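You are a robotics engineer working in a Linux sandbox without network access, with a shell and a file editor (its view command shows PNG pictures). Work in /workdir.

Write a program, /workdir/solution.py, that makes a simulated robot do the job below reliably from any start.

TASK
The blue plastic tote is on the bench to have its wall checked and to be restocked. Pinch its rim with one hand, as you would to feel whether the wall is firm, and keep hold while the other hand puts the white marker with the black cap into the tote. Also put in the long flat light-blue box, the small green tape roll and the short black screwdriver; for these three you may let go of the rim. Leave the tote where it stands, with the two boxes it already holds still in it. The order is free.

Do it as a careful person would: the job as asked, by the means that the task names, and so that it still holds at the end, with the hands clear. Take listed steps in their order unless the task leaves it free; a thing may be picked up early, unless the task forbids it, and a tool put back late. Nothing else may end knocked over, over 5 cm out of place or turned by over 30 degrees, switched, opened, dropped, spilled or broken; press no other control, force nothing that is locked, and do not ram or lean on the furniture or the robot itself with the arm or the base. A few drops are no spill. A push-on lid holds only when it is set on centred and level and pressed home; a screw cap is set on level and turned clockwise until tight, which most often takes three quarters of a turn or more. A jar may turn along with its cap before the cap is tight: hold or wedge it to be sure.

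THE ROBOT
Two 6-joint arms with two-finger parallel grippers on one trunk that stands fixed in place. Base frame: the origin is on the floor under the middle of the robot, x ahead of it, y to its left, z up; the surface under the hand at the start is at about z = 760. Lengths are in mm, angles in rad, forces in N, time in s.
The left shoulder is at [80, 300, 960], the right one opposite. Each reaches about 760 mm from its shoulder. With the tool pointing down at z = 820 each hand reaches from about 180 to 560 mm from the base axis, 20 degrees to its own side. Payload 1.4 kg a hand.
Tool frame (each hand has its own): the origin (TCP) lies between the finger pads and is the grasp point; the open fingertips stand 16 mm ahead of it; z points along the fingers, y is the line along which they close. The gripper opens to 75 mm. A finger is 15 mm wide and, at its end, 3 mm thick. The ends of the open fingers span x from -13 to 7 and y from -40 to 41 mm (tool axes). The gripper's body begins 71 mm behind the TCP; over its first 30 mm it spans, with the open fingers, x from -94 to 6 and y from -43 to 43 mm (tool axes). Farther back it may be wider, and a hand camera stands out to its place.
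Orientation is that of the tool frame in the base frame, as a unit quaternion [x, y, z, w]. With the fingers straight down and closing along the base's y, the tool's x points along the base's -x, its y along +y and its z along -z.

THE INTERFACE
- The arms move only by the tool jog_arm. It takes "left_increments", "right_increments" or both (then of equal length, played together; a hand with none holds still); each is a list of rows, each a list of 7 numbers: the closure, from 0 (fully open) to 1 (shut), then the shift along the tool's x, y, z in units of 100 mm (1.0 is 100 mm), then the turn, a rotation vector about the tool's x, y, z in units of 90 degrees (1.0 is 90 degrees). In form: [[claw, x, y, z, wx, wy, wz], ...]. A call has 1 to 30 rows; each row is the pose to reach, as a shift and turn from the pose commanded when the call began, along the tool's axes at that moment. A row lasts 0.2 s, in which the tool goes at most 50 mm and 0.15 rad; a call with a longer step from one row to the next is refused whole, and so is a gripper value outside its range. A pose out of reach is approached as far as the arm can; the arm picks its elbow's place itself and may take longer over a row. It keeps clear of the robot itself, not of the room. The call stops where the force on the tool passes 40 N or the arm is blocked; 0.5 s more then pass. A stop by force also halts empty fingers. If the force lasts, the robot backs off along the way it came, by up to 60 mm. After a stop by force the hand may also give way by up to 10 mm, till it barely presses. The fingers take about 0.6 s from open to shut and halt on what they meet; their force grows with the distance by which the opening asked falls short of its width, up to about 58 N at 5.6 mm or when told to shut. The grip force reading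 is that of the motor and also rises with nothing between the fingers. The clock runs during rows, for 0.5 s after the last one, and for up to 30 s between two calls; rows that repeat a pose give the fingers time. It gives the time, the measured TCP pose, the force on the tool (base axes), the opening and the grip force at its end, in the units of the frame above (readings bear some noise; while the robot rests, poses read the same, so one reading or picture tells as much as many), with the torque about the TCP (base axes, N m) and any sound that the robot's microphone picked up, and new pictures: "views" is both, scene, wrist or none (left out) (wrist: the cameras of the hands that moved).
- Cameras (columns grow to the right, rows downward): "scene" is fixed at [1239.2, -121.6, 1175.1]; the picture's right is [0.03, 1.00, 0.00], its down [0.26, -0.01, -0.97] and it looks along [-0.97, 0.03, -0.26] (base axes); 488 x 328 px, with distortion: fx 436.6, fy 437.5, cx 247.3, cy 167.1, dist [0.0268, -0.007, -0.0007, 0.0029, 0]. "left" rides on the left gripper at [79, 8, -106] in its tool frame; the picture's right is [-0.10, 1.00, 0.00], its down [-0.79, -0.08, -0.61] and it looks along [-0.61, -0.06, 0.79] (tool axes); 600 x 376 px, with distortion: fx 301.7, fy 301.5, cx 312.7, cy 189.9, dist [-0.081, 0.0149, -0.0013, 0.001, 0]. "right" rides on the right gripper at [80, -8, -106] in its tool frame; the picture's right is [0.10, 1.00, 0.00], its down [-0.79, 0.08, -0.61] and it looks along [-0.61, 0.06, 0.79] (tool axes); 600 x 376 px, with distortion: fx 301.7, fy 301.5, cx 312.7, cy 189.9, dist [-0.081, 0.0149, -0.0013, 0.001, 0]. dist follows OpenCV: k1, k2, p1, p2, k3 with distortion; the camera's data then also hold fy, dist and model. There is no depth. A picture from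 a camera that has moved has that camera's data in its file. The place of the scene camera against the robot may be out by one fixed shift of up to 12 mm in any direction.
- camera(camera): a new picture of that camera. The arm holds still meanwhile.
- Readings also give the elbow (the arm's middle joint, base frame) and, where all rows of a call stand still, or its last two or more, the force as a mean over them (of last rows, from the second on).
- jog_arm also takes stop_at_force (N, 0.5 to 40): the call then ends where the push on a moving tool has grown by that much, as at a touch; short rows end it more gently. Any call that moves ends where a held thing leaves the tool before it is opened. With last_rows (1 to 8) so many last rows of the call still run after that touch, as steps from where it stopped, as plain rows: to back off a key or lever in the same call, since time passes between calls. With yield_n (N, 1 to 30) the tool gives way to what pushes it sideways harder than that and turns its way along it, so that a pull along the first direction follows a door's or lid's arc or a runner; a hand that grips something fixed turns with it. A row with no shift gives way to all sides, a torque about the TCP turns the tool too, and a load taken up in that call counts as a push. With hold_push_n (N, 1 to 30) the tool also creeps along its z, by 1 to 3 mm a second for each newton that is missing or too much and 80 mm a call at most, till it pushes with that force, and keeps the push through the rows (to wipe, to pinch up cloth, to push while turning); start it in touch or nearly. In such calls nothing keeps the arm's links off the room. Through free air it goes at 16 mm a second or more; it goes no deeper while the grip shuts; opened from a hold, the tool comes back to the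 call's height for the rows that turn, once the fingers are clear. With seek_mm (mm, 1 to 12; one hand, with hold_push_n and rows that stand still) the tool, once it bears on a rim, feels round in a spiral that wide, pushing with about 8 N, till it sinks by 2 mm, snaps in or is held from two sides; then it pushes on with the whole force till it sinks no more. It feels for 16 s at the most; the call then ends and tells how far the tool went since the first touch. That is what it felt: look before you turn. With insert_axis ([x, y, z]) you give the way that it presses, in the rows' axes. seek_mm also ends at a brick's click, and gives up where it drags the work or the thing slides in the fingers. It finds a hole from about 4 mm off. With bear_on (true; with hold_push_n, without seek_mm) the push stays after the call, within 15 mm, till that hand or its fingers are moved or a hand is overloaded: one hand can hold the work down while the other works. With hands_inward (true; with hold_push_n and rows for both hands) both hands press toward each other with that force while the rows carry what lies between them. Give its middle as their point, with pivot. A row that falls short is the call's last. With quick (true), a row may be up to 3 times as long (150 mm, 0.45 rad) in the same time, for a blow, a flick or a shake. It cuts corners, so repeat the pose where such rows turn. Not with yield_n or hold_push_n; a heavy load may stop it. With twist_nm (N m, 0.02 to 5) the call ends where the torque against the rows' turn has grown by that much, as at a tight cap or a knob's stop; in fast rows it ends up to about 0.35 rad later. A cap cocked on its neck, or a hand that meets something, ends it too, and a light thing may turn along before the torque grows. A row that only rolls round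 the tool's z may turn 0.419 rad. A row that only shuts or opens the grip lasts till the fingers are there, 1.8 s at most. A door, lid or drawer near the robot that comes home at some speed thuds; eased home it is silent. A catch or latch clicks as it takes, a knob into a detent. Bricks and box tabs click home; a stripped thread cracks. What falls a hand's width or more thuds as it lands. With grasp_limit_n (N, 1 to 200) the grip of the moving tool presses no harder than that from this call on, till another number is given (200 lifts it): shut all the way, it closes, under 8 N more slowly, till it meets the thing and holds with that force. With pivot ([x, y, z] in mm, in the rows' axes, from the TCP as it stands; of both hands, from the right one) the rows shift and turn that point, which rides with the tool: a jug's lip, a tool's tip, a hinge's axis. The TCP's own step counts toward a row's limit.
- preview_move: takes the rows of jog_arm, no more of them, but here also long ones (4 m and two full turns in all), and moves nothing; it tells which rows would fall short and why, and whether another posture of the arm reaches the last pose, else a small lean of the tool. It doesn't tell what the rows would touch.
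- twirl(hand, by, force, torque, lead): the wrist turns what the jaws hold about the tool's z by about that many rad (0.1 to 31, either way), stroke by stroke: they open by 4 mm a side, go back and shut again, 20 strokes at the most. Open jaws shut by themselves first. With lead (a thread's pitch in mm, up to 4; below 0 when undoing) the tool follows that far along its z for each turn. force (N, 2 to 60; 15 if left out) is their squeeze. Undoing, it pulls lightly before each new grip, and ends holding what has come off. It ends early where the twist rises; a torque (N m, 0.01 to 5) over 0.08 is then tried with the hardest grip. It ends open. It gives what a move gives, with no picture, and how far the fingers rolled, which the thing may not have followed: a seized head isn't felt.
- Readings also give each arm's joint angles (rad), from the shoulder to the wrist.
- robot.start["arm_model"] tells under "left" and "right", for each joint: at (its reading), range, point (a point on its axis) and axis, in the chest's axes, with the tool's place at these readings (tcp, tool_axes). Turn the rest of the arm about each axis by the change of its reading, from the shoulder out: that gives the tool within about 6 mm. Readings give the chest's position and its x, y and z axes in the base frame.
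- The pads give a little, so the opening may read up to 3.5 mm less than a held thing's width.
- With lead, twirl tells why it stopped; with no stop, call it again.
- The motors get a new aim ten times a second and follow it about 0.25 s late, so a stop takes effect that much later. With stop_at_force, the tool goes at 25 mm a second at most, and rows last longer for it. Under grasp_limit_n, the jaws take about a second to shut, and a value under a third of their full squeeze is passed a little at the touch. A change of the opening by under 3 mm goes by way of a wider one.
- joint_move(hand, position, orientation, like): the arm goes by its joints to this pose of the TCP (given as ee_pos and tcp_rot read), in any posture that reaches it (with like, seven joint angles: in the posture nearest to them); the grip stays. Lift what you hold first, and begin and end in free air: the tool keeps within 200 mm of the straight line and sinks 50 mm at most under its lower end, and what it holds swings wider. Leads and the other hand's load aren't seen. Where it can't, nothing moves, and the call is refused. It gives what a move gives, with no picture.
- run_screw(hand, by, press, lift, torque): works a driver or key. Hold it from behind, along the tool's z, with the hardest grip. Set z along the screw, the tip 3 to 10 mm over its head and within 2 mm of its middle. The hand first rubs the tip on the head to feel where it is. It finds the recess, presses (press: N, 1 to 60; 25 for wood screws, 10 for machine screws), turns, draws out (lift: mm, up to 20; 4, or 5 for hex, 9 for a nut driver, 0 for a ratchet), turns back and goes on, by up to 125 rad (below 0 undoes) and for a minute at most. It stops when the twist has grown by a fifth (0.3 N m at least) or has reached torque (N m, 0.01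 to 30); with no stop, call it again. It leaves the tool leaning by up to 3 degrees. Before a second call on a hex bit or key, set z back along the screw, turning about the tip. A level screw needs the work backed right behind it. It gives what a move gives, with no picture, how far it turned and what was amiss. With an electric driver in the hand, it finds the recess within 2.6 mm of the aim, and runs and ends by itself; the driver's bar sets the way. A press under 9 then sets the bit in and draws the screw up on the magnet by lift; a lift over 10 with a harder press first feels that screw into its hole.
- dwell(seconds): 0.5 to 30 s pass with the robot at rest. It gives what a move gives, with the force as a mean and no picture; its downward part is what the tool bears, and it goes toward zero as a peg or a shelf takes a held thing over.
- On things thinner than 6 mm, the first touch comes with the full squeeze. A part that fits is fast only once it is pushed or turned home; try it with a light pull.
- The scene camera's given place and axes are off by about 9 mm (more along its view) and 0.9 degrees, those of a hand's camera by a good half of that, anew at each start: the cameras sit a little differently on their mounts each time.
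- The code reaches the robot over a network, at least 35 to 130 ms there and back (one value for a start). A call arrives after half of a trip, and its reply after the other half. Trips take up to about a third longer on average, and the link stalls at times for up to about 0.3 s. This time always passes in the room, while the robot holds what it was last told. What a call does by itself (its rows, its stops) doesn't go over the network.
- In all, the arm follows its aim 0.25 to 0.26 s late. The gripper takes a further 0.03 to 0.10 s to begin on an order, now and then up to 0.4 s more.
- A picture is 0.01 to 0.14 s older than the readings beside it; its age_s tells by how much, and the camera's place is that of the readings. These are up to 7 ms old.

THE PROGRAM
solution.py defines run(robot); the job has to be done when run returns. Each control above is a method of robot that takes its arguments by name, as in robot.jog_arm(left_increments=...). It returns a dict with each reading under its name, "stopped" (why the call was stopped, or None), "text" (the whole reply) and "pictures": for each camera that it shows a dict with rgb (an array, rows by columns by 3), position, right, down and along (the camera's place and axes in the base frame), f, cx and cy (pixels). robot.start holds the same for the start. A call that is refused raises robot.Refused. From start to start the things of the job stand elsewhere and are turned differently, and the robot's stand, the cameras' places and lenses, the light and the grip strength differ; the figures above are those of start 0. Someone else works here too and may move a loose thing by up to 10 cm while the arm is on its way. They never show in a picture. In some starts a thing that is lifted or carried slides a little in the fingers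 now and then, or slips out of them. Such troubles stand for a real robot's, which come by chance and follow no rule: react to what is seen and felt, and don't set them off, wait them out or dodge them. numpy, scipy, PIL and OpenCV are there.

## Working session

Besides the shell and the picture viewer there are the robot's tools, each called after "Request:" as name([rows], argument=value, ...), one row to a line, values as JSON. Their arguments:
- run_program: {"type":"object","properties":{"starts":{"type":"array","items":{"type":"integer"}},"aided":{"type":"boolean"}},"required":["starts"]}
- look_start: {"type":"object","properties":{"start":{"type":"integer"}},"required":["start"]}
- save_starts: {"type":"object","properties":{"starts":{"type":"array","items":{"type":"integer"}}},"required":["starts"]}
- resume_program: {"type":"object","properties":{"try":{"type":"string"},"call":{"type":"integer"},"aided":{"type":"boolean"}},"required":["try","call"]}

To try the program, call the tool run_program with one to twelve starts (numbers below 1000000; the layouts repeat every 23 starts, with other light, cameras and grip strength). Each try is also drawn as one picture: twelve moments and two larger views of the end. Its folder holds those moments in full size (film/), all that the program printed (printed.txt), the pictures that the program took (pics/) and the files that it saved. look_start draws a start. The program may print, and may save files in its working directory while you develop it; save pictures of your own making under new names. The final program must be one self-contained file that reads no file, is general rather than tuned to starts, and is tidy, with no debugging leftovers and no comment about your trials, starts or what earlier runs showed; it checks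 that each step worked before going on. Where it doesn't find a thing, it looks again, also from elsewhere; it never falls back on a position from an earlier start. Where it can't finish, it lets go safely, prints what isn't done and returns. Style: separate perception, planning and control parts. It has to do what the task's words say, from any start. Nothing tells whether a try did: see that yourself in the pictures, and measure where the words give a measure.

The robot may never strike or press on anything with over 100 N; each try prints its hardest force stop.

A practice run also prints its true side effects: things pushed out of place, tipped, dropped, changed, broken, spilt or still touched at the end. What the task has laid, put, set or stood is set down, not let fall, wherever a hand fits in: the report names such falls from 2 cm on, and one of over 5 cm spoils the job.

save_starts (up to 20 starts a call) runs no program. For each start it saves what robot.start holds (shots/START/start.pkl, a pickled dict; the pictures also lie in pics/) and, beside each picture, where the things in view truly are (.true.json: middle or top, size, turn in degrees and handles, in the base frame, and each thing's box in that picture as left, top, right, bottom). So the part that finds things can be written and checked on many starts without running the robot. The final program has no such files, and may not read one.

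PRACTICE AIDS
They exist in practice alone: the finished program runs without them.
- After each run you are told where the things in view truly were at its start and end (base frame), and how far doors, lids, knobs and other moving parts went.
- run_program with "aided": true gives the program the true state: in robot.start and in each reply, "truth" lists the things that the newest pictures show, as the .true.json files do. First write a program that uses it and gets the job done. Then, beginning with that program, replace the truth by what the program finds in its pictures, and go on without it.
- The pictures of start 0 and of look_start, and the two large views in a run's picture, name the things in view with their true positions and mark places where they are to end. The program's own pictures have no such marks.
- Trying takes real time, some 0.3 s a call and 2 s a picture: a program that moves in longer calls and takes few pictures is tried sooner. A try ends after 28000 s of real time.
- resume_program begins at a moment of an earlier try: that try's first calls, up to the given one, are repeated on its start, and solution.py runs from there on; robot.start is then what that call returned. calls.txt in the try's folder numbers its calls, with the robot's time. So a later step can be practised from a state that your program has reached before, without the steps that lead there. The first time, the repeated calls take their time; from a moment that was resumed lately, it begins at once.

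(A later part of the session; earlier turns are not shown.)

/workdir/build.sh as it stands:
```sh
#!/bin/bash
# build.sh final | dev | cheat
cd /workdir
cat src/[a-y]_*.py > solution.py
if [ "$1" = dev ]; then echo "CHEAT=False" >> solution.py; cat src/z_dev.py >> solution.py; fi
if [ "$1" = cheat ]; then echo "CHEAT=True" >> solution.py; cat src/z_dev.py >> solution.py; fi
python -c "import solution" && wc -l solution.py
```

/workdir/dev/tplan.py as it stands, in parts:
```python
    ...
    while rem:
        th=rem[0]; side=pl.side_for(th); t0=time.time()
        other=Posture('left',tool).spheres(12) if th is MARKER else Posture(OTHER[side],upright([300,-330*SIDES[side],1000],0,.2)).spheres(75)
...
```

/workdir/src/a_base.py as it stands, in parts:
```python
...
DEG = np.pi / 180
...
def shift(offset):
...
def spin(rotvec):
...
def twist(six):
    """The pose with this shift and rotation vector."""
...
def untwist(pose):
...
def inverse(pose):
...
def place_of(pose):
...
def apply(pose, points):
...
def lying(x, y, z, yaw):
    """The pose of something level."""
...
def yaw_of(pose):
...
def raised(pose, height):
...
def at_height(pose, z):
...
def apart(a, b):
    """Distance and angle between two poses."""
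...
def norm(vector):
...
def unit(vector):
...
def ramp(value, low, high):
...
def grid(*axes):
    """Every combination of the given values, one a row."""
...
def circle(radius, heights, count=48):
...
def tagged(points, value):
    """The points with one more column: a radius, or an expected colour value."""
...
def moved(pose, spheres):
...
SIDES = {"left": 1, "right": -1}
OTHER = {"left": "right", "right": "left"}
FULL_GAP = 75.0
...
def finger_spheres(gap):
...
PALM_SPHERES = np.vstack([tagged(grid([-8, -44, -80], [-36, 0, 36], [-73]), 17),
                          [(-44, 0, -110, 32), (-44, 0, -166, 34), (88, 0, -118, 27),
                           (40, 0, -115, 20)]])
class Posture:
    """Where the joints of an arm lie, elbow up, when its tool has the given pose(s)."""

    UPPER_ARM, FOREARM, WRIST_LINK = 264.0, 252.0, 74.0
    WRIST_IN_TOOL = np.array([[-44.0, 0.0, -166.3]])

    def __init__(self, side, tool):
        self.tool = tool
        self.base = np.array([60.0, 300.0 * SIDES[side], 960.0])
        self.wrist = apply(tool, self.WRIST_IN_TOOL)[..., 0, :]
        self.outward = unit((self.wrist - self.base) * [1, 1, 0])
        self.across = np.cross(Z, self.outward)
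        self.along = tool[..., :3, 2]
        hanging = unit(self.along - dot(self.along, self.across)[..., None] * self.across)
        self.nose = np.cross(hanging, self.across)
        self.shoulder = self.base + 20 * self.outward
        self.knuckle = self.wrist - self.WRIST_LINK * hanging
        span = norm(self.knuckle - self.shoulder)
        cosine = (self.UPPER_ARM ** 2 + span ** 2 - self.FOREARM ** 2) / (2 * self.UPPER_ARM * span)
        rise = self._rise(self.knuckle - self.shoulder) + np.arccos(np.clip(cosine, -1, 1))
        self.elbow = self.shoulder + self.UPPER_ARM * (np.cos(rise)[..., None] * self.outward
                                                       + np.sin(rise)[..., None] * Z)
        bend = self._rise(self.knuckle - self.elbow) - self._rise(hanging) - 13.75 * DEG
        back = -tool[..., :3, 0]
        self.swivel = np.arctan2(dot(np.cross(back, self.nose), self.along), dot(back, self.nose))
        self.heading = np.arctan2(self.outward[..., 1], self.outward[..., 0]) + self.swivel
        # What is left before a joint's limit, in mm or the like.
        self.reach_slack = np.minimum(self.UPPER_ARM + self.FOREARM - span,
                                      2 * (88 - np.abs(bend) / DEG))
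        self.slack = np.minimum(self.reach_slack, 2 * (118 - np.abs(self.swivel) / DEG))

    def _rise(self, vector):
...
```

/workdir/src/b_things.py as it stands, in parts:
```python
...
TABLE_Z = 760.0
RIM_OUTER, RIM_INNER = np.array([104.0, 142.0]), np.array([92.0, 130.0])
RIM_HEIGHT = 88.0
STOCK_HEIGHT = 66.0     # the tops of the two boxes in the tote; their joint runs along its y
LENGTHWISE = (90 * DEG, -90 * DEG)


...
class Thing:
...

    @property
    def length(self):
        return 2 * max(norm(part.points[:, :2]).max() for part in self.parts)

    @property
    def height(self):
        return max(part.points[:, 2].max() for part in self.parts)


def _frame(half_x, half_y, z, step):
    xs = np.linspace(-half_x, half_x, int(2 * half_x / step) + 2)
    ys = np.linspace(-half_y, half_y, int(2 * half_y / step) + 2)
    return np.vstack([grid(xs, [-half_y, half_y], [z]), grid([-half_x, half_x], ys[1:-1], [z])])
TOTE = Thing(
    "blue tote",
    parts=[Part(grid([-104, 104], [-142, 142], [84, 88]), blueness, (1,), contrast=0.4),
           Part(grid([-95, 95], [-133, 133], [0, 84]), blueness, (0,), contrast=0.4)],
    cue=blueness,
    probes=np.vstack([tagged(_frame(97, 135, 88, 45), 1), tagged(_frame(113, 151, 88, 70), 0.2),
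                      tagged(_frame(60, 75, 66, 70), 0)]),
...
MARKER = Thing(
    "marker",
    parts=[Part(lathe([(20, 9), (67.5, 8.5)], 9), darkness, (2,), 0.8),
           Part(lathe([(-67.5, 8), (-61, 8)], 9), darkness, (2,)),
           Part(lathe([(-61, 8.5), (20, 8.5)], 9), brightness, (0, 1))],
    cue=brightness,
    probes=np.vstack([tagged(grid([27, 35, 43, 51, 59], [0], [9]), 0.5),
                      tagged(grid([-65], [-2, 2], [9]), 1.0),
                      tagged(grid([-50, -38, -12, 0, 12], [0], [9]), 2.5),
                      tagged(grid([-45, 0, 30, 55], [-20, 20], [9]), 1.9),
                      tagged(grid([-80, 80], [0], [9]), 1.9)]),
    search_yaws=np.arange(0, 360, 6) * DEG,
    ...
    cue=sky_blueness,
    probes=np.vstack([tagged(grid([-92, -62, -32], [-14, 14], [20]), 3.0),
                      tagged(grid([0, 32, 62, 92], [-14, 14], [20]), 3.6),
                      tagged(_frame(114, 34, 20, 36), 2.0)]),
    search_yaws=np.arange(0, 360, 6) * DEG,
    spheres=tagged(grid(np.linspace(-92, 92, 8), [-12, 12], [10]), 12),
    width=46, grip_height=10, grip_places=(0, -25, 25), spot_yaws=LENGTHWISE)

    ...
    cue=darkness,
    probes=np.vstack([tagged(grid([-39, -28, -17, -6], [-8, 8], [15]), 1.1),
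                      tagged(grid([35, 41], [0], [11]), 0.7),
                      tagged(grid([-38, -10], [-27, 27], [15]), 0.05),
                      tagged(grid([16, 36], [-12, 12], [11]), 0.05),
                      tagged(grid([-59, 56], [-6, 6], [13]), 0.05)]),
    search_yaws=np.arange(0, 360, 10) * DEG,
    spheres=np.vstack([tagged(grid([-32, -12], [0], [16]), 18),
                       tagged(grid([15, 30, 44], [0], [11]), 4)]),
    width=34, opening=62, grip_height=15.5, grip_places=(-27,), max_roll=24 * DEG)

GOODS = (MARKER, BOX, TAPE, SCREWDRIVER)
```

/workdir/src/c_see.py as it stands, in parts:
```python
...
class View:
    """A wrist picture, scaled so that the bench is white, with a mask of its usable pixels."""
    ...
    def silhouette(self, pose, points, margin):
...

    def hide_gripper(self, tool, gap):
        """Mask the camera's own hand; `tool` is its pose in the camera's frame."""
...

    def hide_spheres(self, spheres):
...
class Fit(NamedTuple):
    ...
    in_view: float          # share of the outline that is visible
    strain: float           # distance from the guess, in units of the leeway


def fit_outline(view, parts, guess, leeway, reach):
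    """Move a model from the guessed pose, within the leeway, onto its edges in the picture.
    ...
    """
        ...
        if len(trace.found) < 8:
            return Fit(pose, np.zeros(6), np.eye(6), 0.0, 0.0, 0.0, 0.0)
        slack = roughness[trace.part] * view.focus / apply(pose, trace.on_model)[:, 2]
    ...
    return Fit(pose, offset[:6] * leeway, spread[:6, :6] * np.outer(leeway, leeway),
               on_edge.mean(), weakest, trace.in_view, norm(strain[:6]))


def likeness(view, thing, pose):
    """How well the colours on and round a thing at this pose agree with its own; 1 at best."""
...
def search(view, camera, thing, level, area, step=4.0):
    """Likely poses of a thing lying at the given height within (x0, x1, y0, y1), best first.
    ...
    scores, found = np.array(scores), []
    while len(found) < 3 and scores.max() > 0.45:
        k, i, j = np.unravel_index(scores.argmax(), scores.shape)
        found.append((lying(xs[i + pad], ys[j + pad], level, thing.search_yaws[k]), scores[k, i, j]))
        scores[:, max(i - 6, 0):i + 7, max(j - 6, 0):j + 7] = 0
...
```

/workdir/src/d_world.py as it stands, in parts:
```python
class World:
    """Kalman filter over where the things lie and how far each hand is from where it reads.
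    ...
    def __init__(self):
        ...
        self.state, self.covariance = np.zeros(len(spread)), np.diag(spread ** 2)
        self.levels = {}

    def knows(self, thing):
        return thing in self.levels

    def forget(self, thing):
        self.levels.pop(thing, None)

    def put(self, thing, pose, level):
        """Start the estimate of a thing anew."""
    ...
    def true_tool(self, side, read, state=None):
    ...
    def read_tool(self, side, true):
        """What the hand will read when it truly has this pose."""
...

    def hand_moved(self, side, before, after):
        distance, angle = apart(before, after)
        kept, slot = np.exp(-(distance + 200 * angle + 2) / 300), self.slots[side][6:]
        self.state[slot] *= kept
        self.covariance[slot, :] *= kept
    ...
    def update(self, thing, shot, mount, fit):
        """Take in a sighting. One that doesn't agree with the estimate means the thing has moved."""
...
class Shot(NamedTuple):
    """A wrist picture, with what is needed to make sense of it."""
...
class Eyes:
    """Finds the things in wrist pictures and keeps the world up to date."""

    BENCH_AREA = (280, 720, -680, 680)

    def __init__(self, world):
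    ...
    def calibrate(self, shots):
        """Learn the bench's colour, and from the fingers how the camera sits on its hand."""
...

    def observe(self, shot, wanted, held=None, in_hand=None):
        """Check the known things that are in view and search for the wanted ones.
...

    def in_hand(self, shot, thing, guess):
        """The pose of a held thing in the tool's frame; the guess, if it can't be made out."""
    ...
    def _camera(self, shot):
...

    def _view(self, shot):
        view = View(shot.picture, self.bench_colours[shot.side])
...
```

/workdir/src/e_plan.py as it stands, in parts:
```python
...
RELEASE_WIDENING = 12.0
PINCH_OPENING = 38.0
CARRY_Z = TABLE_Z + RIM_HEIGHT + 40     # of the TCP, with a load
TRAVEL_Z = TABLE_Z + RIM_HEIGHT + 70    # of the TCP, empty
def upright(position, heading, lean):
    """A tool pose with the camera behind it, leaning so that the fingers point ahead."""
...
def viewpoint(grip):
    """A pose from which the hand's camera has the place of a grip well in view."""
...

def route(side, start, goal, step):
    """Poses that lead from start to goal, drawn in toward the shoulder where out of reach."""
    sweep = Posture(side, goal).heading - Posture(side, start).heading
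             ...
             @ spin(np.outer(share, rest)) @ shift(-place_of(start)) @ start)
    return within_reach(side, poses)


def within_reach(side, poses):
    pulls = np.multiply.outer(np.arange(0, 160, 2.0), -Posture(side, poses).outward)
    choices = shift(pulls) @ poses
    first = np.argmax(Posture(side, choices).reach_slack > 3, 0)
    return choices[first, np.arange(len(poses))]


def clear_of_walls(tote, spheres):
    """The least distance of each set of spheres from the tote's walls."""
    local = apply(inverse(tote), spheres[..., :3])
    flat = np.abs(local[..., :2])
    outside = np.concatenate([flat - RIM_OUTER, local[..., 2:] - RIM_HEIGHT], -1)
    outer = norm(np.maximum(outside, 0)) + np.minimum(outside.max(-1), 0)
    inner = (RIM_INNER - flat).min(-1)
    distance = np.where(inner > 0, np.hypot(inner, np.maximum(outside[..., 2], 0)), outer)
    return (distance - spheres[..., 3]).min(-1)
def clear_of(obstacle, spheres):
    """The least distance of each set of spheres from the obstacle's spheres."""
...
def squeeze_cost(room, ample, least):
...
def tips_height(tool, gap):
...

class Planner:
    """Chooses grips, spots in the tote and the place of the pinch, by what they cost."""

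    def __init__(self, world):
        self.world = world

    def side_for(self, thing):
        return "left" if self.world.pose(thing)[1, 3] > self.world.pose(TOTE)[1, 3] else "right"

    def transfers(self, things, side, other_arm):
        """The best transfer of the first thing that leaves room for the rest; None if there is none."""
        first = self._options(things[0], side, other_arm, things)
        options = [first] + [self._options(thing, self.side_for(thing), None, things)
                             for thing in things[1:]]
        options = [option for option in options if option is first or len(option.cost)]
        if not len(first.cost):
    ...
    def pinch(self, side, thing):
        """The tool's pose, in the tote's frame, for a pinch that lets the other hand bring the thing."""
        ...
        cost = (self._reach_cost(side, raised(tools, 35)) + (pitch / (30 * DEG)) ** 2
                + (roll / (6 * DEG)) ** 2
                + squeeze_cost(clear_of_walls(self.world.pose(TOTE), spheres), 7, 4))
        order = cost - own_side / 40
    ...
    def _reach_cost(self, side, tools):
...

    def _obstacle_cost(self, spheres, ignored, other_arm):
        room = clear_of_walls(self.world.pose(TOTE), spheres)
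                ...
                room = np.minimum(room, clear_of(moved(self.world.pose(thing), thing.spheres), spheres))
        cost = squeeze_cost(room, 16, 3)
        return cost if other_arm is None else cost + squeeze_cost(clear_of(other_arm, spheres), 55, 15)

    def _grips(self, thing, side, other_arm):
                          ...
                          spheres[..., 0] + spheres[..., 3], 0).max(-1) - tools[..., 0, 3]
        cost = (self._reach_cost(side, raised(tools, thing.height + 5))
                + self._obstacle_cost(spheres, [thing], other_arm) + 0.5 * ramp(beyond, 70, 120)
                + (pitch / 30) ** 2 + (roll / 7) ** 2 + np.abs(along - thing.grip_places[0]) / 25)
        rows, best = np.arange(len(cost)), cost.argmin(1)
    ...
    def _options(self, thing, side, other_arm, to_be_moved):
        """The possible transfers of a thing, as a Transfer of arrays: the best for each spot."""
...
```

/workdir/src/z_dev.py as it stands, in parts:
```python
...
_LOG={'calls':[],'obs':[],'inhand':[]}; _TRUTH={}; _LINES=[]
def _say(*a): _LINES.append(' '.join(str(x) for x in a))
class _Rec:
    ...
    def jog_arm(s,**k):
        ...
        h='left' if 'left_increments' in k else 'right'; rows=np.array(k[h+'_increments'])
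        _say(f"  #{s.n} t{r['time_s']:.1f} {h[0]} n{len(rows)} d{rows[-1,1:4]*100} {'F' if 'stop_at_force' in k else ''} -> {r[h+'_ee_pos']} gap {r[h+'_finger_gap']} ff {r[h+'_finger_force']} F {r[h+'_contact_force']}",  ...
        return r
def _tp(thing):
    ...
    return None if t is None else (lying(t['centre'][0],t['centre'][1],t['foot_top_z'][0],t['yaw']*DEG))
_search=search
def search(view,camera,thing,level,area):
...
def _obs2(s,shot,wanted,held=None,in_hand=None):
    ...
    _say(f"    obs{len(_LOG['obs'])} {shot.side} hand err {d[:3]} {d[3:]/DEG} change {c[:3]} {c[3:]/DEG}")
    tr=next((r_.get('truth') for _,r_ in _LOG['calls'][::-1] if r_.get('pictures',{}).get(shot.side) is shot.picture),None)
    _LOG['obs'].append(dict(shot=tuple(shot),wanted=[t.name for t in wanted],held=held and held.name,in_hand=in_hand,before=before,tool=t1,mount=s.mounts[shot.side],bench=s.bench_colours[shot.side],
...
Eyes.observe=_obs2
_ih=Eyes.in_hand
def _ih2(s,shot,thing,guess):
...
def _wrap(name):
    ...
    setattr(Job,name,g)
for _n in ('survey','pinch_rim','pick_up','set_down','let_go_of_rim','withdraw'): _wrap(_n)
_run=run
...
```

```bash
cd /workdir; cp -r src src_v1; python - <<'E'
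s=open('src/a_base.py').read()
s=s.replace('''    WRIST_IN_TOOL = np.array([[-44.0, 0.0, -166.3]])
''','''    WRIST_IN_TOOL = np.array([[-44.0, 0.0, -166.3]])
    BEAM = np.array([160.0, 910.0])         # front and top of the trunk's beam
    COLUMN = np.array([55.0, 1020.0])       # radius and top of the arm's foot
''')
s=s.replace('''        # What is left before a joint's limit, in mm or the like.
        self.reach_slack = np.minimum(self.UPPER_ARM + self.FOREARM - span,
                                      2 * (88 - np.abs(bend) / DEG))
        self.slack = np.minimum(self.reach_slack, 2 * (118 - np.abs(self.swivel) / DEG))
''','''        # What is left before a joint's limit or the robot's body, in mm or the like.
        self.reach_slack = np.min([self.UPPER_ARM + self.FOREARM - span,
                                   2 * (88 - np.abs(bend) / DEG), self._room_from_body()], 0)
        self.slack = np.minimum(self.reach_slack, 2 * (118 - np.abs(self.swivel) / DEG))

    def _room_from_body(self):
        palm = apply(self.tool, PALM_SPHERES[:, :3])
        radial = np.stack([norm((palm - self.base)[..., :2]), palm[..., 2]], -1)
        room = np.minimum(norm(np.maximum(palm[..., ::2] - self.BEAM, 0)),
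                          norm(np.maximum(radial - self.COLUMN, 0)))
        return (room - PALM_SPHERES[:, 3]).min(-1)
''')
open('src/a_base.py','w').write(s)

s=open('src/b_things.py').read()
s=s.replace("tagged(_frame(113, 151, 88, 70), 0.2)","tagged(_frame(113, 151, 88, 70), 0.1)")
s=s.replace('''    probes=np.vstack([tagged(grid([27, 35, 43, 51, 59], [0], [9]), 0.5),
                      tagged(grid([-65], [-2, 2], [9]), 1.0),
                      tagged(grid([-50, -38, -12, 0, 12], [0], [9]), 2.5),
                      tagged(grid([-45, 0, 30, 55], [-20, 20], [9]), 1.9),
                      tagged(grid([-80, 80], [0], [9]), 1.9)]),''','''    probes=np.vstack([tagged(grid([-65, 30, 37, 44, 51, 58], [0], [9]), 0.7),
                      tagged(grid([-50, -40, -12, -3, 6], [0], [9]), 2.7),
                      tagged(grid([-45, 0, 30, 55], [-20, 20], [9]), 1.8),
                      tagged(grid([-80, 80], [0], [9]), 1.8)]),''')
s=s.replace('''[20]), 3.0),''','''[20]), 2.8),''').replace('''[20]), 3.6),''','''[20]), 3.2),''').replace("tagged(_frame(114, 34, 20, 36), 2.0)","tagged(_frame(114, 34, 20, 36), 1.8)")
s=s.replace('''[15]), 1.1),
                      tagged(grid([35, 41], [0], [11]), 0.7),''','''[15]), 1.0),
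                      tagged(grid([35, 41], [0], [11]), 0.8),''').replace("0.05),\n                      tagged(grid([16, 36], [-12, 12], [11]), 0.05),\n                      tagged(grid([-59, 56], [-6, 6], [13]), 0.05)","0.1),\n                      tagged(grid([16, 36], [-12, 12], [11]), 0.1),\n                      tagged(grid([-59, 56], [-6, 6], [13]), 0.1)")
s=s.replace("width=34, opening=62","width=35, opening=60").replace("width=46, grip_height=10, grip_places=(0, -25, 25)","width=46, opening=66, grip_height=10, grip_places=(0, -25, 25)")
s=s.replace('''STOCK_HEIGHT = 66.0     # the tops of the two boxes in the tote; their joint runs along its y
''','''STOCK_HEIGHT = 66.0     # the tops of the two boxes in the tote; their joint runs along its y
STOCK_Z = TABLE_Z + STOCK_HEIGHT
''')
s=s.replace('''    @property
    def length(self):
        return 2 * max(norm(part.points[:, :2]).max() for part in self.parts)

    @property
    def height(self):
        return max(part.points[:, 2].max() for part in self.parts)
''','''    @property
    def points(self):
        return np.vstack([part.points for part in self.parts])

    @property
    def length(self):
        return 2 * norm(self.points[:, :2]).max()

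    @property
    def height(self):
        return self.points[:, 2].max()
''')
open('src/b_things.py','w').write(s)

s=open('src/c_see.py').read()
s=s.replace('''    strain: float           # distance from the guess, in units of the leeway

''','''
    @property
    def merit(self):
        return self.support * np.sqrt(self.weakest) * ramp(self.in_view, 0, 0.8)

''')
s=s.replace('return Fit(pose, np.zeros(6), np.eye(6), 0.0, 0.0, 0.0, 0.0)','return Fit(pose, np.zeros(6), np.eye(6), 0.0, 0.0, 0.0)')
s=s.replace("trace.in_view, norm(strain[:6]))","trace.in_view)")
s=s.replace("        found.append((lying(xs[i + pad], ys[j + pad], level, thing.search_yaws[k]), scores[k, i, j]))","        found.append(lying(xs[i + pad], ys[j + pad], level, thing.search_yaws[k]))")
s=s.replace("while len(found) < 3 and","while len(found) < 4 and")
open('src/c_see.py','w').write(s)

s=open('src/d_world.py').read()
s=s.replace('''        self.levels = {}

    def knows(self, thing):
        return thing in self.levels
''','''        self.levels = {}
        self.last_read = {}

    def knows(self, thing):
        return thing in self.levels

    def in_tote(self, thing):
        return self.levels.get(thing) == STOCK_Z
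''')
s=s.replace('''    def hand_moved(self, side, before, after):
        distance, angle = apart(before, after)
        kept, slot = np.exp(-(distance + 200 * angle + 2) / 300), self.slots[side][6:]
''','''    def follow(self, side, read):
        """Note where a hand is now; the farther it has come, the less is known of its play."""
        distance, angle = apart(self.last_read.get(side, read), read)
        self.last_read[side] = read
        kept, slot = np.exp(-(distance + 200 * angle + 2) / 300), self.slots[side][6:]
''')
a=s.index('    def observe(self'); b=s.index('    def in_hand(self')
s=s[:a]+'''    def discover(self, shots, thing, levels):
        """Search the pictures for a thing; the world takes the best match, if it is good enough."""
        best = self.LEAST_QUALITY
        for shot, level in product(shots, levels):
            view, camera = self._view(shot, thing, level), self._camera(shot)
            for pose in search(view, camera, thing, level, self._area(level)):
                fit = self._match(view, camera, thing, pose, self.NUDGES[:7 if thing is TOTE else 1])
                quality = fit.merit * np.sqrt(likeness(view, thing, fit.pose))
                if quality > best:
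                    best = quality
                    self.world.put(thing, camera @ fit.pose, level)

    def track(self, shot, aims, held=None, in_hand=None):
        """Bring the known things up to date, trying harder for the aims; gives the things seen."""
        self.world.follow(shot.side, shot.read)
        seen = []
        for thing in filter(self.world.knows, (TOTE,) + GOODS):
            view = self._view(shot, thing, self.world.levels[thing])
            if held:
                view.usable[view.cover(held, inverse(self.mounts[shot.side]) @ in_hand, 8)] = 0
            fit = self._match(view, self._camera(shot), thing, self.world.pose(thing),
                              self.NUDGES if thing in aims else self.NUDGES[:1])
            if self._convincing(thing, fit, thing in aims):
                self.world.update(thing, shot, self.mounts[shot.side], fit)
                seen.append(thing)
        return seen

'''+s[b:]
a=s.index('    def _view(self, shot)')
s=s[:a]+'''    def _view(self, shot, thing=TOTE, level=TABLE_Z):
        """The picture, masked down to where a thing at this height could show."""
        view = View(shot.picture, self.bench_colours[shot.side])
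        to_camera = inverse(self._camera(shot))
        view.hide_gripper(inverse(self.mounts[shot.side]), shot.gap)
        view.hide_spheres(moved(to_camera, shot.other_arm))
        if thing is not TOTE and self.world.knows(TOTE):
            tote = view.cover(TOTE, to_camera @ self.world.pose(TOTE), 2)
            view.usable[tote if level == TABLE_Z else ~tote] = 0
        return view

    def _area(self, level):
        if level == TABLE_Z:
            return self.BENCH_AREA
        x, y, _ = place_of(self.world.pose(TOTE))
        return x - 150, x + 150, y - 150, y + 150

    @staticmethod
    def _match(view, camera, thing, pose, nudges):
        """Fit a thing's outline from this pose and, while one of its sides is amiss, from beside it."""
        guess, best = inverse(camera) @ pose, None
        reach = np.clip(10 * view.focus / norm(place_of(guess)), 8, 20)
        for nudge in nudges:
            fit = fit_outline(view, thing.parts, guess @ shift(nudge),
                              [12, 12, 8, 0.04, 0.04, 0.12], reach)
            if best is None or fit.merit > 1.1 * best.merit:
                best = fit
            if best.weakest > 0.7 or best.in_view == 0:
                break
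        return best

    @staticmethod
    def _convincing(thing, fit, aimed_at):
        if not aimed_at:
            return fit.support > 0.7 and fit.weakest > 0.6 and fit.in_view > (0.3 if thing is TOTE else 0.8)
        return fit.support > 0.55 and fit.weakest > 0.3 and fit.in_view > (0.12 if thing is TOTE else 0.4)
'''
s=s.replace('''    BENCH_AREA = (280, 720, -680, 680)
''','''    BENCH_AREA = (280, 700, -680, 680)
    NUDGES = np.vstack([np.zeros(3), circle(14, [0], 6), circle(28, [0], 10)])
    LEAST_QUALITY = 0.35
''')
open('src/d_world.py','w').write(s)

s=open('src/c_see.py').read()
s=s.replace('''    def hide_gripper(self, tool, gap):''','''    def cover(self, thing, pose, margin):
        return np.any([self.silhouette(pose, part.points, margin) for part in thing.parts], 0)

    def hide_gripper(self, tool, gap):''')
open('src/c_see.py','w').write(s)

s=open('src/e_plan.py').read()
s=s.replace('''    return within_reach(side, poses)


def within_reach(side, poses):
    pulls = np.multiply.outer(np.arange(0, 160, 2.0), -Posture(side, poses).outward)
    choices = shift(pulls) @ poses
''','''    return within_reach(side, poses)


def in_short_steps(poses):
    """The same way, with no step longer than a row may be."""
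    way = []
    for start, end in zip(poses, poses[1:]):
        step = untwist(inverse(start) @ end)
        count = int(max(norm(step[:3]) / 45, norm(step[3:]) / 0.13)) + 1
        way.extend(start @ twist(np.outer(np.arange(count) / count, step)))
    return np.array(way + [poses[-1]])


def within_reach(side, poses):
    """The poses, each shifted toward or away from the shoulder as little as brings it in reach."""
    amounts = sorted(np.arange(-160, 82, 2.0), key=abs)
    choices = shift(np.multiply.outer(amounts, Posture(side, poses).outward)) @ poses
''')
s=s.replace('"""Poses that lead from start to goal, drawn in toward the shoulder where out of reach."""','"""Poses within reach that lead from start to goal, as straight as may be."""')
s=s.replace('''    def __init__(self, world):
        self.world = world

    def side_for(self, thing):
        return "left" if self.world.pose(thing)[1, 3] > self.world.pose(TOTE)[1, 3] else "right"
''','''    def __init__(self, world):
        self.world = world
        self.snags = np.zeros((0, 4))       # spheres where the fingers have failed to get

    def avoid(self, tool, gap):
        self.snags = np.vstack([self.snags, moved(tool, finger_spheres(gap)[:4])])

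    def sides_for(self, thing):
        """Both sides, the nearer to the thing first."""
        leftward = self.world.pose(thing)[1, 3] - self.world.pose(TOTE)[1, 3]
        return sorted(SIDES, key=lambda side: -SIDES[side] * leftward)
''')
s=s.replace("self._options(thing, self.side_for(thing), None, things)","self._options(thing, self.sides_for(thing)[0], None, things)")
s=s.replace('''                + (roll / (6 * DEG)) ** 2
''','''                + (roll / (6 * DEG)) ** 2 + self._snag_cost(spheres)
''')
s=s.replace('''    def _obstacle_cost(self, spheres, ignored, other_arm):''','''    def _snag_cost(self, spheres):
        return 5 * ramp(clear_of(self.snags, spheres), 14, 0) if len(self.snags) else 0

    def _obstacle_cost(self, spheres, ignored, other_arm):''')
s=s.replace("        cost = squeeze_cost(room, 16, 3)\n","        cost = squeeze_cost(room, 16, 3) + self._snag_cost(spheres)\n")
s=s.replace('''        cost = (self._reach_cost(side, raised(tools, thing.height + 5))
''','''        cost = (self._reach_cost(side, raised(tools, thing.height + 5))
                + 2 * ramp(Posture(side, at_height(tools, CARRY_Z)).reach_slack, 5, -40)
''')
s=s.replace('''def route(side''','''def overlook(side, tote):
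    """A pose from which the hand's camera sees into the tote."""
    way = (place_of(tote) - [60, 300 * SIDES[side], 0]) * [1, 1, 0]
    return upright(place_of(tote) - 75 * unit(way) + 230 * Z, 0.7 * np.arctan2(way[1], way[0]), 13 * DEG)


def route(side''')
open('src/e_plan.py','w').write(s)
E
cat > src/f_act.py <<'E'
# ======================================================================================
# Control
# ======================================================================================

class Setback(Exception):
    """A step didn't work out; it can be tried again."""


class Hands:
    """Moves the arms. The poses that go in and out are true ones, as far as the world knows."""

    STEP = 30.0         # mm a row
    ROWS = 20           # in a call
    TOUCH_FORCE = 18

    def __init__(self, robot, world):
        self.robot, self.world = robot, world
        self.readings = dict(robot.start)
        self.closure = {side: 0.0 for side in SIDES}

    def read(self, side):
        rotvec = Rotation.from_quat(self.readings[f"{side}_tcp_rot"]).as_rotvec()
        return shift(self.readings[f"{side}_ee_pos"]) @ spin(rotvec)

    def tool(self, side):
        return self.world.true_tool(side, self.read(side))

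    def gap(self, side):
        return self.readings[f"{side}_finger_gap"]

    def grips(self, side, width):
        """Whether the fingers press on something of about this width."""
        return width - 8 < self.gap(side) < width + 5 and self.readings[f"{side}_finger_force"] > 5

    def spheres(self, side):
        return Posture(side, self.tool(side)).spheres(self.gap(side))

    def miss(self, side, goal):
        """From the goal to the tool, in the base frame."""
        return place_of(self.tool(side)) - place_of(goal)

    def move(self, side, *goals, gap=None, step=STEP, **options):
        """Go through the poses in turn; tells whether the tool got to the last."""
        if gap is not None:
            self.closure[side] = 1 - gap / FULL_GAP
        poses = [self.read(side)]
        for goal in within_reach(side, self.world.read_tool(side, np.array(goals))):
            poses.extend(route(side, poses[-1], goal, step))
        poses = in_short_steps(poses)
        for first in range(0, len(poses) - 1, self.ROWS):
            rows = untwist(inverse(poses[first]) @ poses[first + 1:first + 1 + self.ROWS])
            if self._jog(side, rows, **options)["stopped"]:
                return False
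        return apart(self.read(side), poses[-1])[0] < 35

    def rise(self, side, height):
        """Go straight up until the tool is truly this high."""
        for _ in range(3):
            if self.tool(side)[2, 3] < height - 7:
                self.move(side, at_height(self.tool(side), height + 7))

    def descend(self, side, goal, heights):
        """Come down to these heights over the goal; tells whether nothing was in the way.

        The soft joints trail by some mm. Each stage makes up for the lag of the one before,
        and as the tool never turns back, the lag stays much the same.
        """
        for height in heights:
            stage = raised(goal, np.clip(self.miss(side, goal)[2], 0, height))
            options = {"stop_at_force": self.TOUCH_FORCE} if height < 10 else {}
            self.move(side, stage, **options)
            if height < 10 and self.miss(side, stage)[2] > 9:
                return False
        return True

    def settle(self, side, goal):
        """Close the last few mm to the goal, for as long as that gets the tool nearer."""
        before = np.inf
        while 1.5 < norm(self.miss(side, goal)) < before - 1:
            before = norm(self.miss(side, goal))
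            self.descend(side, goal, [0])

    def open_to(self, side, gap):
        self.closure[side] = 1 - min(gap, FULL_GAP) / FULL_GAP
        self._jog(side, np.zeros((2, 6)))

    def close(self, side, force):
        self.closure[side] = 1.0
        self._jog(side, np.zeros((4, 6)), grasp_limit_n=force)

    def shot(self, side):
        picture = self._jog(side, np.zeros((1, 6)), views="wrist")["pictures"][side]
        return Shot(side, picture, self.read(side), self.gap(side), self.spheres(OTHER[side]))

    def _jog(self, side, twists, views="none", **options):
        rows = np.c_[np.full(len(twists), self.closure[side]), twists / np.repeat([100, 90 * DEG], 3)]
        reply = self.robot.jog_arm(**{f"{side}_increments": rows.tolist()}, views=views, **options)
        self.readings.update(reply)
        self.world.follow(side, self.read(side))
        return reply


class Job:
    ATTEMPTS = 8
    GRIP_FORCE = 25
    PINCH_FORCE = 15
    # Places to look from: x, y (toward the hand's own side), z, heading (likewise), lean.
    SURVEY = [(300, 340, 1030, 25, 15), (370, 290, 1030, 0, 24), (300, 200, 1030, -35, 22)]
    SWEEP = [(260, 400, 980, 15, 5), (430, 440, 970, 10, 25), (440, 240, 970, -10, 25),
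             (260, 180, 980, -20, 5)]
    REST = (280, 340, 1000, 0, 12)

    def __init__(self, robot):
        self.world = World()
        self.eyes = Eyes(self.world)
        self.planner = Planner(self.world)
        self.hands = Hands(robot, self.world)
        self.last_side = None       # the side that last reached for something
        self.pinching = None        # the side that holds the rim
        self.load = None            # the transfer under way, and the tool's pose where it began
        self.lifted = set()
        self.fallen = set()         # left the fingers and haven't been set down since
        self.unseen = set()         # set down in the tote, but not made out there

    # ---- the whole job

    def do(self):
        self.survey()
        for thing in GOODS:
            self.persist(thing)
            self.let_go_of_rim()

    def persist(self, thing):
        for _ in range(self.ATTEMPTS):
            if not (self.find(TOTE) and self.find(thing)):
                return
            if self.world.in_tote(thing) and thing not in self.fallen:
                return
            try:
                self.stow(thing)
            except Setback as setback:
                print(f"{thing.name}: {setback}")
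                self.put_back()

    def stow(self, thing):
        if thing is MARKER and not self.pinching:
            self.pinch_rim()
        transfer = self.plan(thing)
        self.pick_up(transfer)
        self.set_down(transfer)

    def plan(self, thing):
        later = [other for other in GOODS[GOODS.index(thing) + 1:] if self.world.knows(other)]
        for side in self.planner.sides_for(thing):
            if side != self.pinching:
                self.rest(OTHER[side])
                transfer = self.planner.transfers([thing] + later, side, self.hands.spheres(OTHER[side]))
                if transfer:
                    return transfer
        self.let_go_of_rim()
        self.start_over(thing)
        raise Setback("there is no way to take it up and bring it into the tote")

    def start_over(self, thing):
        """With no plan for a thing: leave it if it is in the tote, or else look for it anew."""
        if self.world.in_tote(thing):
            self.fallen.discard(thing)
        else:
            self.world.forget(thing)

    def withdraw(self):
        """Leave both hands empty and clear."""
        self.put_back()
        self.let_go_of_rim()
        for side in SIDES:
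            self.rest(side)

    def report(self):
        for thing in GOODS:
            if not self.world.in_tote(thing):
                print(f"Not done: the {thing.name} isn't in the tote, as far as can be seen.")
            elif thing in self.unseen:
                print(f"The {thing.name} was set down in the tote, but can't be made out there.")
            else:
                print(f"The {thing.name} is in the tote.")

    # ---- looking

    def station(self, side, x, y, z, heading, lean):
        return upright([x, y * SIDES[side], z], heading * SIDES[side] * DEG, lean * DEG)

    def travel(self, side, goal):
        """Take the empty hand there, above all that is on the bench; tells whether it arrived."""
        self.hands.rise(side, TRAVEL_Z)
        return self.hands.move(side, goal, gap=FULL_GAP)

    def rest(self, side):
        goal = self.station(side, *self.REST)
        if side != self.pinching and norm(self.hands.miss(side, goal)) > 40:
            self.travel(side, goal)

    def look(self, side, thing):
        return thing in self.eyes.track(self.hands.shot(side), [thing])

    def look_round(self, side, stations, into_tote=False):
        poses = [self.station(side, *station) for station in stations]
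        if into_tote:
            poses.append(overlook(side, self.world.pose(TOTE)))
        shots = []
        for pose in poses:
            self.travel(side, pose)
            shots.append(self.hands.shot(side))
        self.rest(side)
        return shots

    def survey(self):
        shots = []
        for side in SIDES:
            own = self.look_round(side, self.SURVEY)
            self.eyes.calibrate(own)
            shots += reversed(own)
        for things in ([TOTE], GOODS):
            for thing in things:
                self.eyes.discover(shots, thing, [TABLE_Z])
            for shot in shots:
                self.eyes.track(shot, things)

    def find(self, thing):
        """Look round with each hand until the thing's place is known; tells whether it is."""
        into_tote = thing in self.lifted
        sides = sorted(SIDES, key=lambda side: (side == self.pinching, side != self.last_side))
        for side, stations in product(sides, (self.SURVEY, self.SWEEP)):
            if self.world.knows(thing):
                break
            if side == self.pinching:
                self.let_go_of_rim()
            self.rest(OTHER[side])
            shots = self.look_round(side, stations, into_tote)
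            self.eyes.discover(shots, thing, [TABLE_Z, STOCK_Z] if into_tote else [TABLE_Z])
            for shot in shots:
                self.eyes.track(shot, [TOTE, thing])
        return self.world.knows(thing)

    def confirm(self, side, thing, expected):
        """Look again; the thing must still be about where the plan took it to be."""
        if not self.look(side, thing):
            self.world.forget(thing)
            raise Setback(f"the {thing.name} isn't where it was")
        distance, angle = apart(expected, self.world.pose(thing))
        if distance > 20 or (angle > 10 * DEG and not thing.round):
            raise Setback(f"the {thing.name} lies {distance:.0f} mm and {angle / DEG:.0f} degrees "
                          "from where it was thought to be")

    # ---- reaching

    def reach_for(self, side, thing, grip, width, opening, depth):
        """Bring the open fingers down round a thing, or its rim, looking at it on the way."""
        hands, expected, self.last_side = self.hands, self.world.pose(thing), side

        def aim():
            self.confirm(side, thing, expected)
            return self.world.pose(thing) @ grip

        def require(success, what):
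            if not success:
                self.planner.avoid(goal, opening)
                raise Setback(f"the fingers didn't get {what} the {thing.name}")

        goal = expected @ grip
        require(self.travel(side, viewpoint(goal)), "near")
        goal = aim()
        require(hands.move(side, at_height(goal, CARRY_Z + 10), raised(goal, depth + 25), gap=opening),
                "over")
        goal = aim()
        hands.descend(side, goal, [depth + 12, depth + 3])
        for _ in range(2):
            if norm(hands.miss(side, goal)[:2]) > 2:
                hands.descend(side, goal, [depth + 1])
        require(hands.descend(side, goal, [5]), "down round")
        goal = aim()
        hands.settle(side, goal)
        if 5 < hands.miss(side, goal)[2] < depth - 4 and opening > width + 15:
            # A finger may stand on something beside the thing; nearer to it, there may be room.
            hands.open_to(side, width + 5)
            hands.descend(side, goal, [0])
        require(norm(hands.miss(side, goal)) < 7, "down round")

    # ---- the rim

    def pinch_rim(self):
        for side in reversed(self.planner.sides_for(MARKER)):
            grip = self.planner.pinch(side, MARKER)
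            if grip is not None:
                break
        else:
            self.start_over(MARKER)
            raise Setback("no place on the rim leaves room for the other hand")
        self.rest(OTHER[side])
        self.reach_for(side, TOTE, grip, RIM_WIDTH, PINCH_OPENING, 18)
        self.hands.close(side, self.PINCH_FORCE)
        self.pinching = side
        self.check_pinch()

    def check_pinch(self):
        if self.pinching and not self.hands.grips(self.pinching, RIM_WIDTH):
            self.put_back()
            self.planner.avoid(self.hands.tool(self.pinching), PINCH_OPENING)
            self.let_go_of_rim()
            raise Setback("the rim isn't between the fingers")

    def let_go_of_rim(self):
        side, self.pinching = self.pinching, None
        if side:
            self.hands.open_to(side, PINCH_OPENING)
            self.rest(side)

    # ---- the things

    def pick_up(self, transfer):
        thing, side = transfer.thing, transfer.side
        self.reach_for(side, thing, transfer.grip, thing.width, thing.opening, thing.height)
        self.hands.close(side, self.GRIP_FORCE)
        self.world.forget(thing)
        if not self.hands.grips(side, thing.width):
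            self.hands.open_to(side, thing.opening)
            self.planner.avoid(self.hands.tool(side), thing.opening)
            raise Setback("the fingers didn't close on it")
        self.load = transfer, self.hands.tool(side)
        self.lifted.add(thing)
        self.hands.rise(side, CARRY_Z)
        self.check_load()

    def check_load(self):
        transfer, _ = self.load
        if not self.hands.grips(transfer.side, transfer.thing.width):
            self.load = None
            self.fallen.add(transfer.thing)
            self.hands.open_to(transfer.side, transfer.thing.width + RELEASE_WIDENING)
            raise Setback("it has slipped out of the fingers")

    def set_down(self, transfer):
        hands, thing, side = self.hands, transfer.thing, transfer.side

        def require(success, what):
            self.check_load()
            self.check_pinch()
            if not success:
                self.planner.avoid(goal, thing.width)
                raise Setback(what)

        goal = release_pose(self.world.pose(TOTE), transfer, transfer.in_hand)
        require(hands.move(side, at_height(goal, CARRY_Z)), "the hand didn't get over the tote")
        shot = hands.shot(side)
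        in_hand = self.eyes.in_hand(shot, thing, transfer.in_hand)
        require(TOTE in self.eyes.track(shot, [TOTE], thing, in_hand), "the tote isn't seen under it")
        goal = release_pose(self.world.pose(TOTE), transfer, in_hand)
        for heights in ([34, 26], [8, 0]):
            require(hands.descend(side, goal, heights), "something is in the way in the tote")
        laid = hands.tool(side) @ in_hand
        self.release()
        self.check_stowed(side, thing, laid, viewpoint(goal))

    def check_stowed(self, side, thing, laid, view):
        """The thing must show in the tote, or at least nowhere else."""
        self.world.put(thing, laid, STOCK_Z)
        self.travel(side, view)
        if not self.look(side, thing):
            self.world.forget(thing)
            if not self.find(thing):
                self.world.put(thing, laid, STOCK_Z)
                self.unseen.add(thing)

    def put_back(self):
        """Set what a hand still holds down where it was taken up."""
        if self.load:
            transfer, origin = self.load
            self.hands.rise(transfer.side, CARRY_Z)
            self.hands.move(transfer.side, at_height(origin, CARRY_Z))
            self.hands.descend(transfer.side, raised(origin, 2), [26, 8, 0])
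            self.release()

    def release(self):
        (transfer, _), self.load = self.load, None
        self.fallen.discard(transfer.thing)
        self.hands.open_to(transfer.side, transfer.thing.width + RELEASE_WIDENING)
        self.hands.move(transfer.side, raised(self.hands.tool(transfer.side), 35), step=12)


def run(robot):
    job = Job(robot)
    try:
        job.do()
    except robot.Refused as refusal:
        print(f"Stopped early, as a move was refused: {refusal}")
    job.withdraw()
    job.report()
E
python - <<'E'
s=open('/workdir/src/b_things.py').read()
s=s.replace("RIM_HEIGHT = 88.0\n","RIM_HEIGHT, RIM_WIDTH = 88.0, 12.0\n")
open('/workdir/src/b_things.py','w').write(s)
s=open('/workdir/src/e_plan.py').read()
s=s.replace('''class Planner:''','''def release_pose(tote, transfer, in_hand):
    """The tool's pose that has the thing, as it truly sits in the hand, just over its spot."""
    thing, spot = transfer.thing, tote @ transfer.spot
    tool = spot @ inverse(transfer.in_hand)
    tool = shift(place_of(spot) - place_of(tool @ in_hand)) @ tool
    lowest = min(apply(tool @ in_hand, thing.points)[:, 2].min(),
                 tips_height(tool, thing.width + RELEASE_WIDENING) - 1)
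    return raised(tool, STOCK_Z + 1.5 - lowest)


class Planner:''')
open('/workdir/src/e_plan.py','w').write(s)

s=open('/workdir/src/z_dev.py').read()
a=s.index('_search=search'); b=s.index('_ih=Eyes.in_hand')
s=s[:a]+'''_match=Eyes._match; _FITS=[]
def _match2(view,camera,thing,pose,nudges):
    f=_match(view,camera,thing,pose,nudges); _FITS.append((thing,f,view,camera)); return f
Eyes._match=staticmethod(_match2)
def _err(s,thing,W=None):
    W=s.world.pose(thing) if W is None else W; e=f"at {W[:3,3].round()} {yaw_of(W)/DEG:.0f}"
    if _tp(thing) is not None: e+=f" err {(W[:2,3]-_tp(thing)[:2,3]).round()} {((yaw_of(W)-yaw_of(_tp(thing)))/DEG+90)%180-90:.0f}"
    return e
def _fs(f): return f"s{f.support:.2f} w{f.weakest:.2f} v{f.in_view:.2f}"
_disc=Eyes.discover
def _disc2(s,shots,thing,levels):
    _FITS.clear(); _disc(s,shots,thing,levels)
    c=sorted([(f.merit*np.sqrt(likeness(v,t,f.pose)),f,cam@f.pose,likeness(v,t,f.pose)) for t,f,v,cam in _FITS],key=lambda x:-x[0])
    other=[x for x in c if norm(x[2][:2,3]-c[0][2][:2,3])>50]
    _say('   DISCOVER',thing.name,'FOUND' if s.world.knows(thing) else 'NONE',*[f"| q{q:.2f} {_fs(f)} l{l:.2f} {_err(s,thing,W)}" for q,f,W,l in c[:1]+other[:1]])
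Eyes.discover=_disc2
_obs=Eyes.track
def _obs2(s,shot,wanted,held=None,in_hand=None):
    before=(s.world.state.copy(),s.world.covariance.copy(),{k.name:v for k,v in s.world.levels.items()})
    t0=s.world.true_tool(shot.side,shot.read); _FITS.clear()
    r=_obs(s,shot,wanted,held,in_hand)
    for t,f,_,_ in _FITS:
        if t in wanted and f.in_view>0.05: _say('     ','SEE' if t in r else 'no ',t.name[:8],_err(s,t),_fs(f))
    t1=s.world.true_tool(shot.side,shot.read); d=untwist(inverse(shot.read)@t1); c=untwist(inverse(t0)@t1)
    _say(f"    obs{len(_LOG['obs'])} {shot.side} hand err {d[:3].round()} {d[3:]/DEG} change {c[:3].round()} {c[3:]/DEG}",*[t.name[:4] for t in r if t not in wanted])
    tr=next((r_.get('truth') for _,r_ in _LOG['calls'][::-1] if r_.get('pictures',{}).get(shot.side) is shot.picture),None)
    _LOG['obs'].append(dict(shot=tuple(shot),wanted=[t.name for t in wanted],held=held and held.name,in_hand=in_hand,before=before,tool=t1,mount=s.mounts[shot.side],bench=s.bench_colours[shot.side],
        poses={t.name:s.world.pose(t) for t in s.world.levels},seen=[t.name for t in r],truth=tr,fits={t.name:tuple(f) for t,f,_,_ in _FITS}))
    return r
Eyes.track=_obs2
'''+s[b:]
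s=s.replace("for _n in ('survey','pinch_rim','pick_up','set_down','let_go_of_rim','withdraw'): _wrap(_n)","for _n in ('survey','pinch_rim','plan','pick_up','set_down','release','put_back','withdraw'): _wrap(_n)")
s=s.replace("*[l for l in r['text'].split('\\n') if (':' not in l[:34] or 'ound' in l) and 'joints allow' not in l]","*[l for l in r['text'].split('\\n') if not l.startswith(('time_s','left_','right_','chest','stopped')) and 'joints allow' not in l]")
s=s.replace("        _say(f\"  #{s.n}","        if k['views']=='none': _say(f\"  #{s.n}")
open('/workdir/src/z_dev.py','w').write(s)
s=open('/workdir/dev/tplan.py').read().replace("pl.side_for(th)","pl.sides_for(th)[0]")
open('/workdir/dev/tplan.py','w').write(s)
E
./build.sh dev; python dev/tplan.py 0 11 18 20 | cut -c1-190
```

```text
1551 solution.py
0 pinch [98.  93.6] l (386,1) swiv   28 tilt 10 slack  69 6.0s
    marker c  3.6 pick r (426,-305) swiv   21 tilt 16 slack 127 | spot [  2.5 -22. ]  -90 r (470,-123) swiv  -34 tilt 22 slack 113 other 27 2.8s
    light- c  4.1 pick l (524,186) swiv  -69 tilt 30 slack  84 | spot [48.  0.]   90 l (457,-67) swiv   29 tilt 30 slack  51 other 151 0.5s
    tape r c  1.6 pick l (397,264) swiv   12 tilt 25 slack  81 | spot [-48.  66.] -150 l (378,-141) swiv  -18 tilt 25 slack  35 other 79 0.3s
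    screwd c  0.6 pick r (520,-401) swiv   27 tilt 10 slack  59 | spot [-48. -44.]   90 r (510,-178) swiv  -27 tilt 10 slack  50 other 413 0.4s
11 pinch [  28.6 -136. ] l (500,163) swiv   25 tilt 10 slack  54 7.2s
    marker c  2.5 pick r (518,-236) swiv  -61 tilt 16 slack  43 | spot [-2.5 22. ]  -90 r (550,11) swiv -106 tilt 22 slack  24 other 43 3.5s
    light- c  2.1 pick l (525,301) swiv  -25 tilt 25 slack 123 | spot [48.  0.]   90 l (501,33) swiv  -50 tilt 25 slack  42 other 282 0.4s
    tape r c  1.3 pick l (507,412) swiv   -4 tilt 30 slack 153 | spot [-48. -66.]  180 l (578,104) swiv   29 tilt 30 slack  38 other 359 0.2s
    screwd c  5.9 pick r (483,-433) swiv  -25 tilt 35 slack 174 | spot [-54.3  44. ]  -90 r (608,-36) swiv   77 tilt 42 slack  35 other 343 0.1s
18 pinch [ 98.  -85.8] l (494,70) swiv   44 tilt 20 slack  54 12.3s
    marker c  1.6 pick r (353,-280) swiv   78 tilt 20 slack  79 | spot [ 2.5 22. ]  -90 r (414,-60) swiv  -16 tilt 25 slack 117 other 43 5.4s
    light- c  4.7 pick l (590,331) swiv  -88 tilt 13 slack  35 | spot [48.  0.]   90 l (422,-5) swiv   55 tilt 10 slack  43 other 217 0.8s
    tape r c  1.3 pick l (416,460) swiv  -21 tilt 25 slack 100 | spot [-48.  66.]  180 l (390,-107) swiv  -21 tilt 25 slack  53 other 117 0.5s
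    screwd c  0.5 pick r (429,-309) swiv   68 tilt 10 slack 100 | spot [-48. -44.]  -90 r (468,-91) swiv  -10 tilt 10 slack  58 other 327 0.7s
20 pinch [-98.   56.4] l (471,64) swiv   30 tilt 10 slack  42 6.5s
    marker c  2.2 pick r (486,-204) swiv  -23 tilt 20 slack 133 | spot [ -2.5 -22. ]   90 r (386,-39) swiv  -37 tilt 25 slack  78 other 36 4.8s
    light- c  3.1 pick l (489,264) swiv   76 tilt  5 slack  82 | spot [-48.   0.]   90 l (411,13) swiv   38 tilt  5 slack  47 other 235 0.7s
    tape r c  0.9 pick l (330,346) swiv  -10 tilt 10 slack  36 | spot [ 48. -66.]    0 l (351,-80) swiv  -35 tilt 10 slack  39 other 94 0.7s
    screwd c  0.5 pick r (513,-427) swiv  -88 tilt  0 slack  60 | spot [48. 44.]   90 r (431,-83) swiv  -27 tilt  0 slack  45 other 321 1.0s
```

```bash
cd /workdir; ./build.sh dev; ls runs | tail -3
```

```text
1551 solution.py
006_start20
006_start7
007_start0
```

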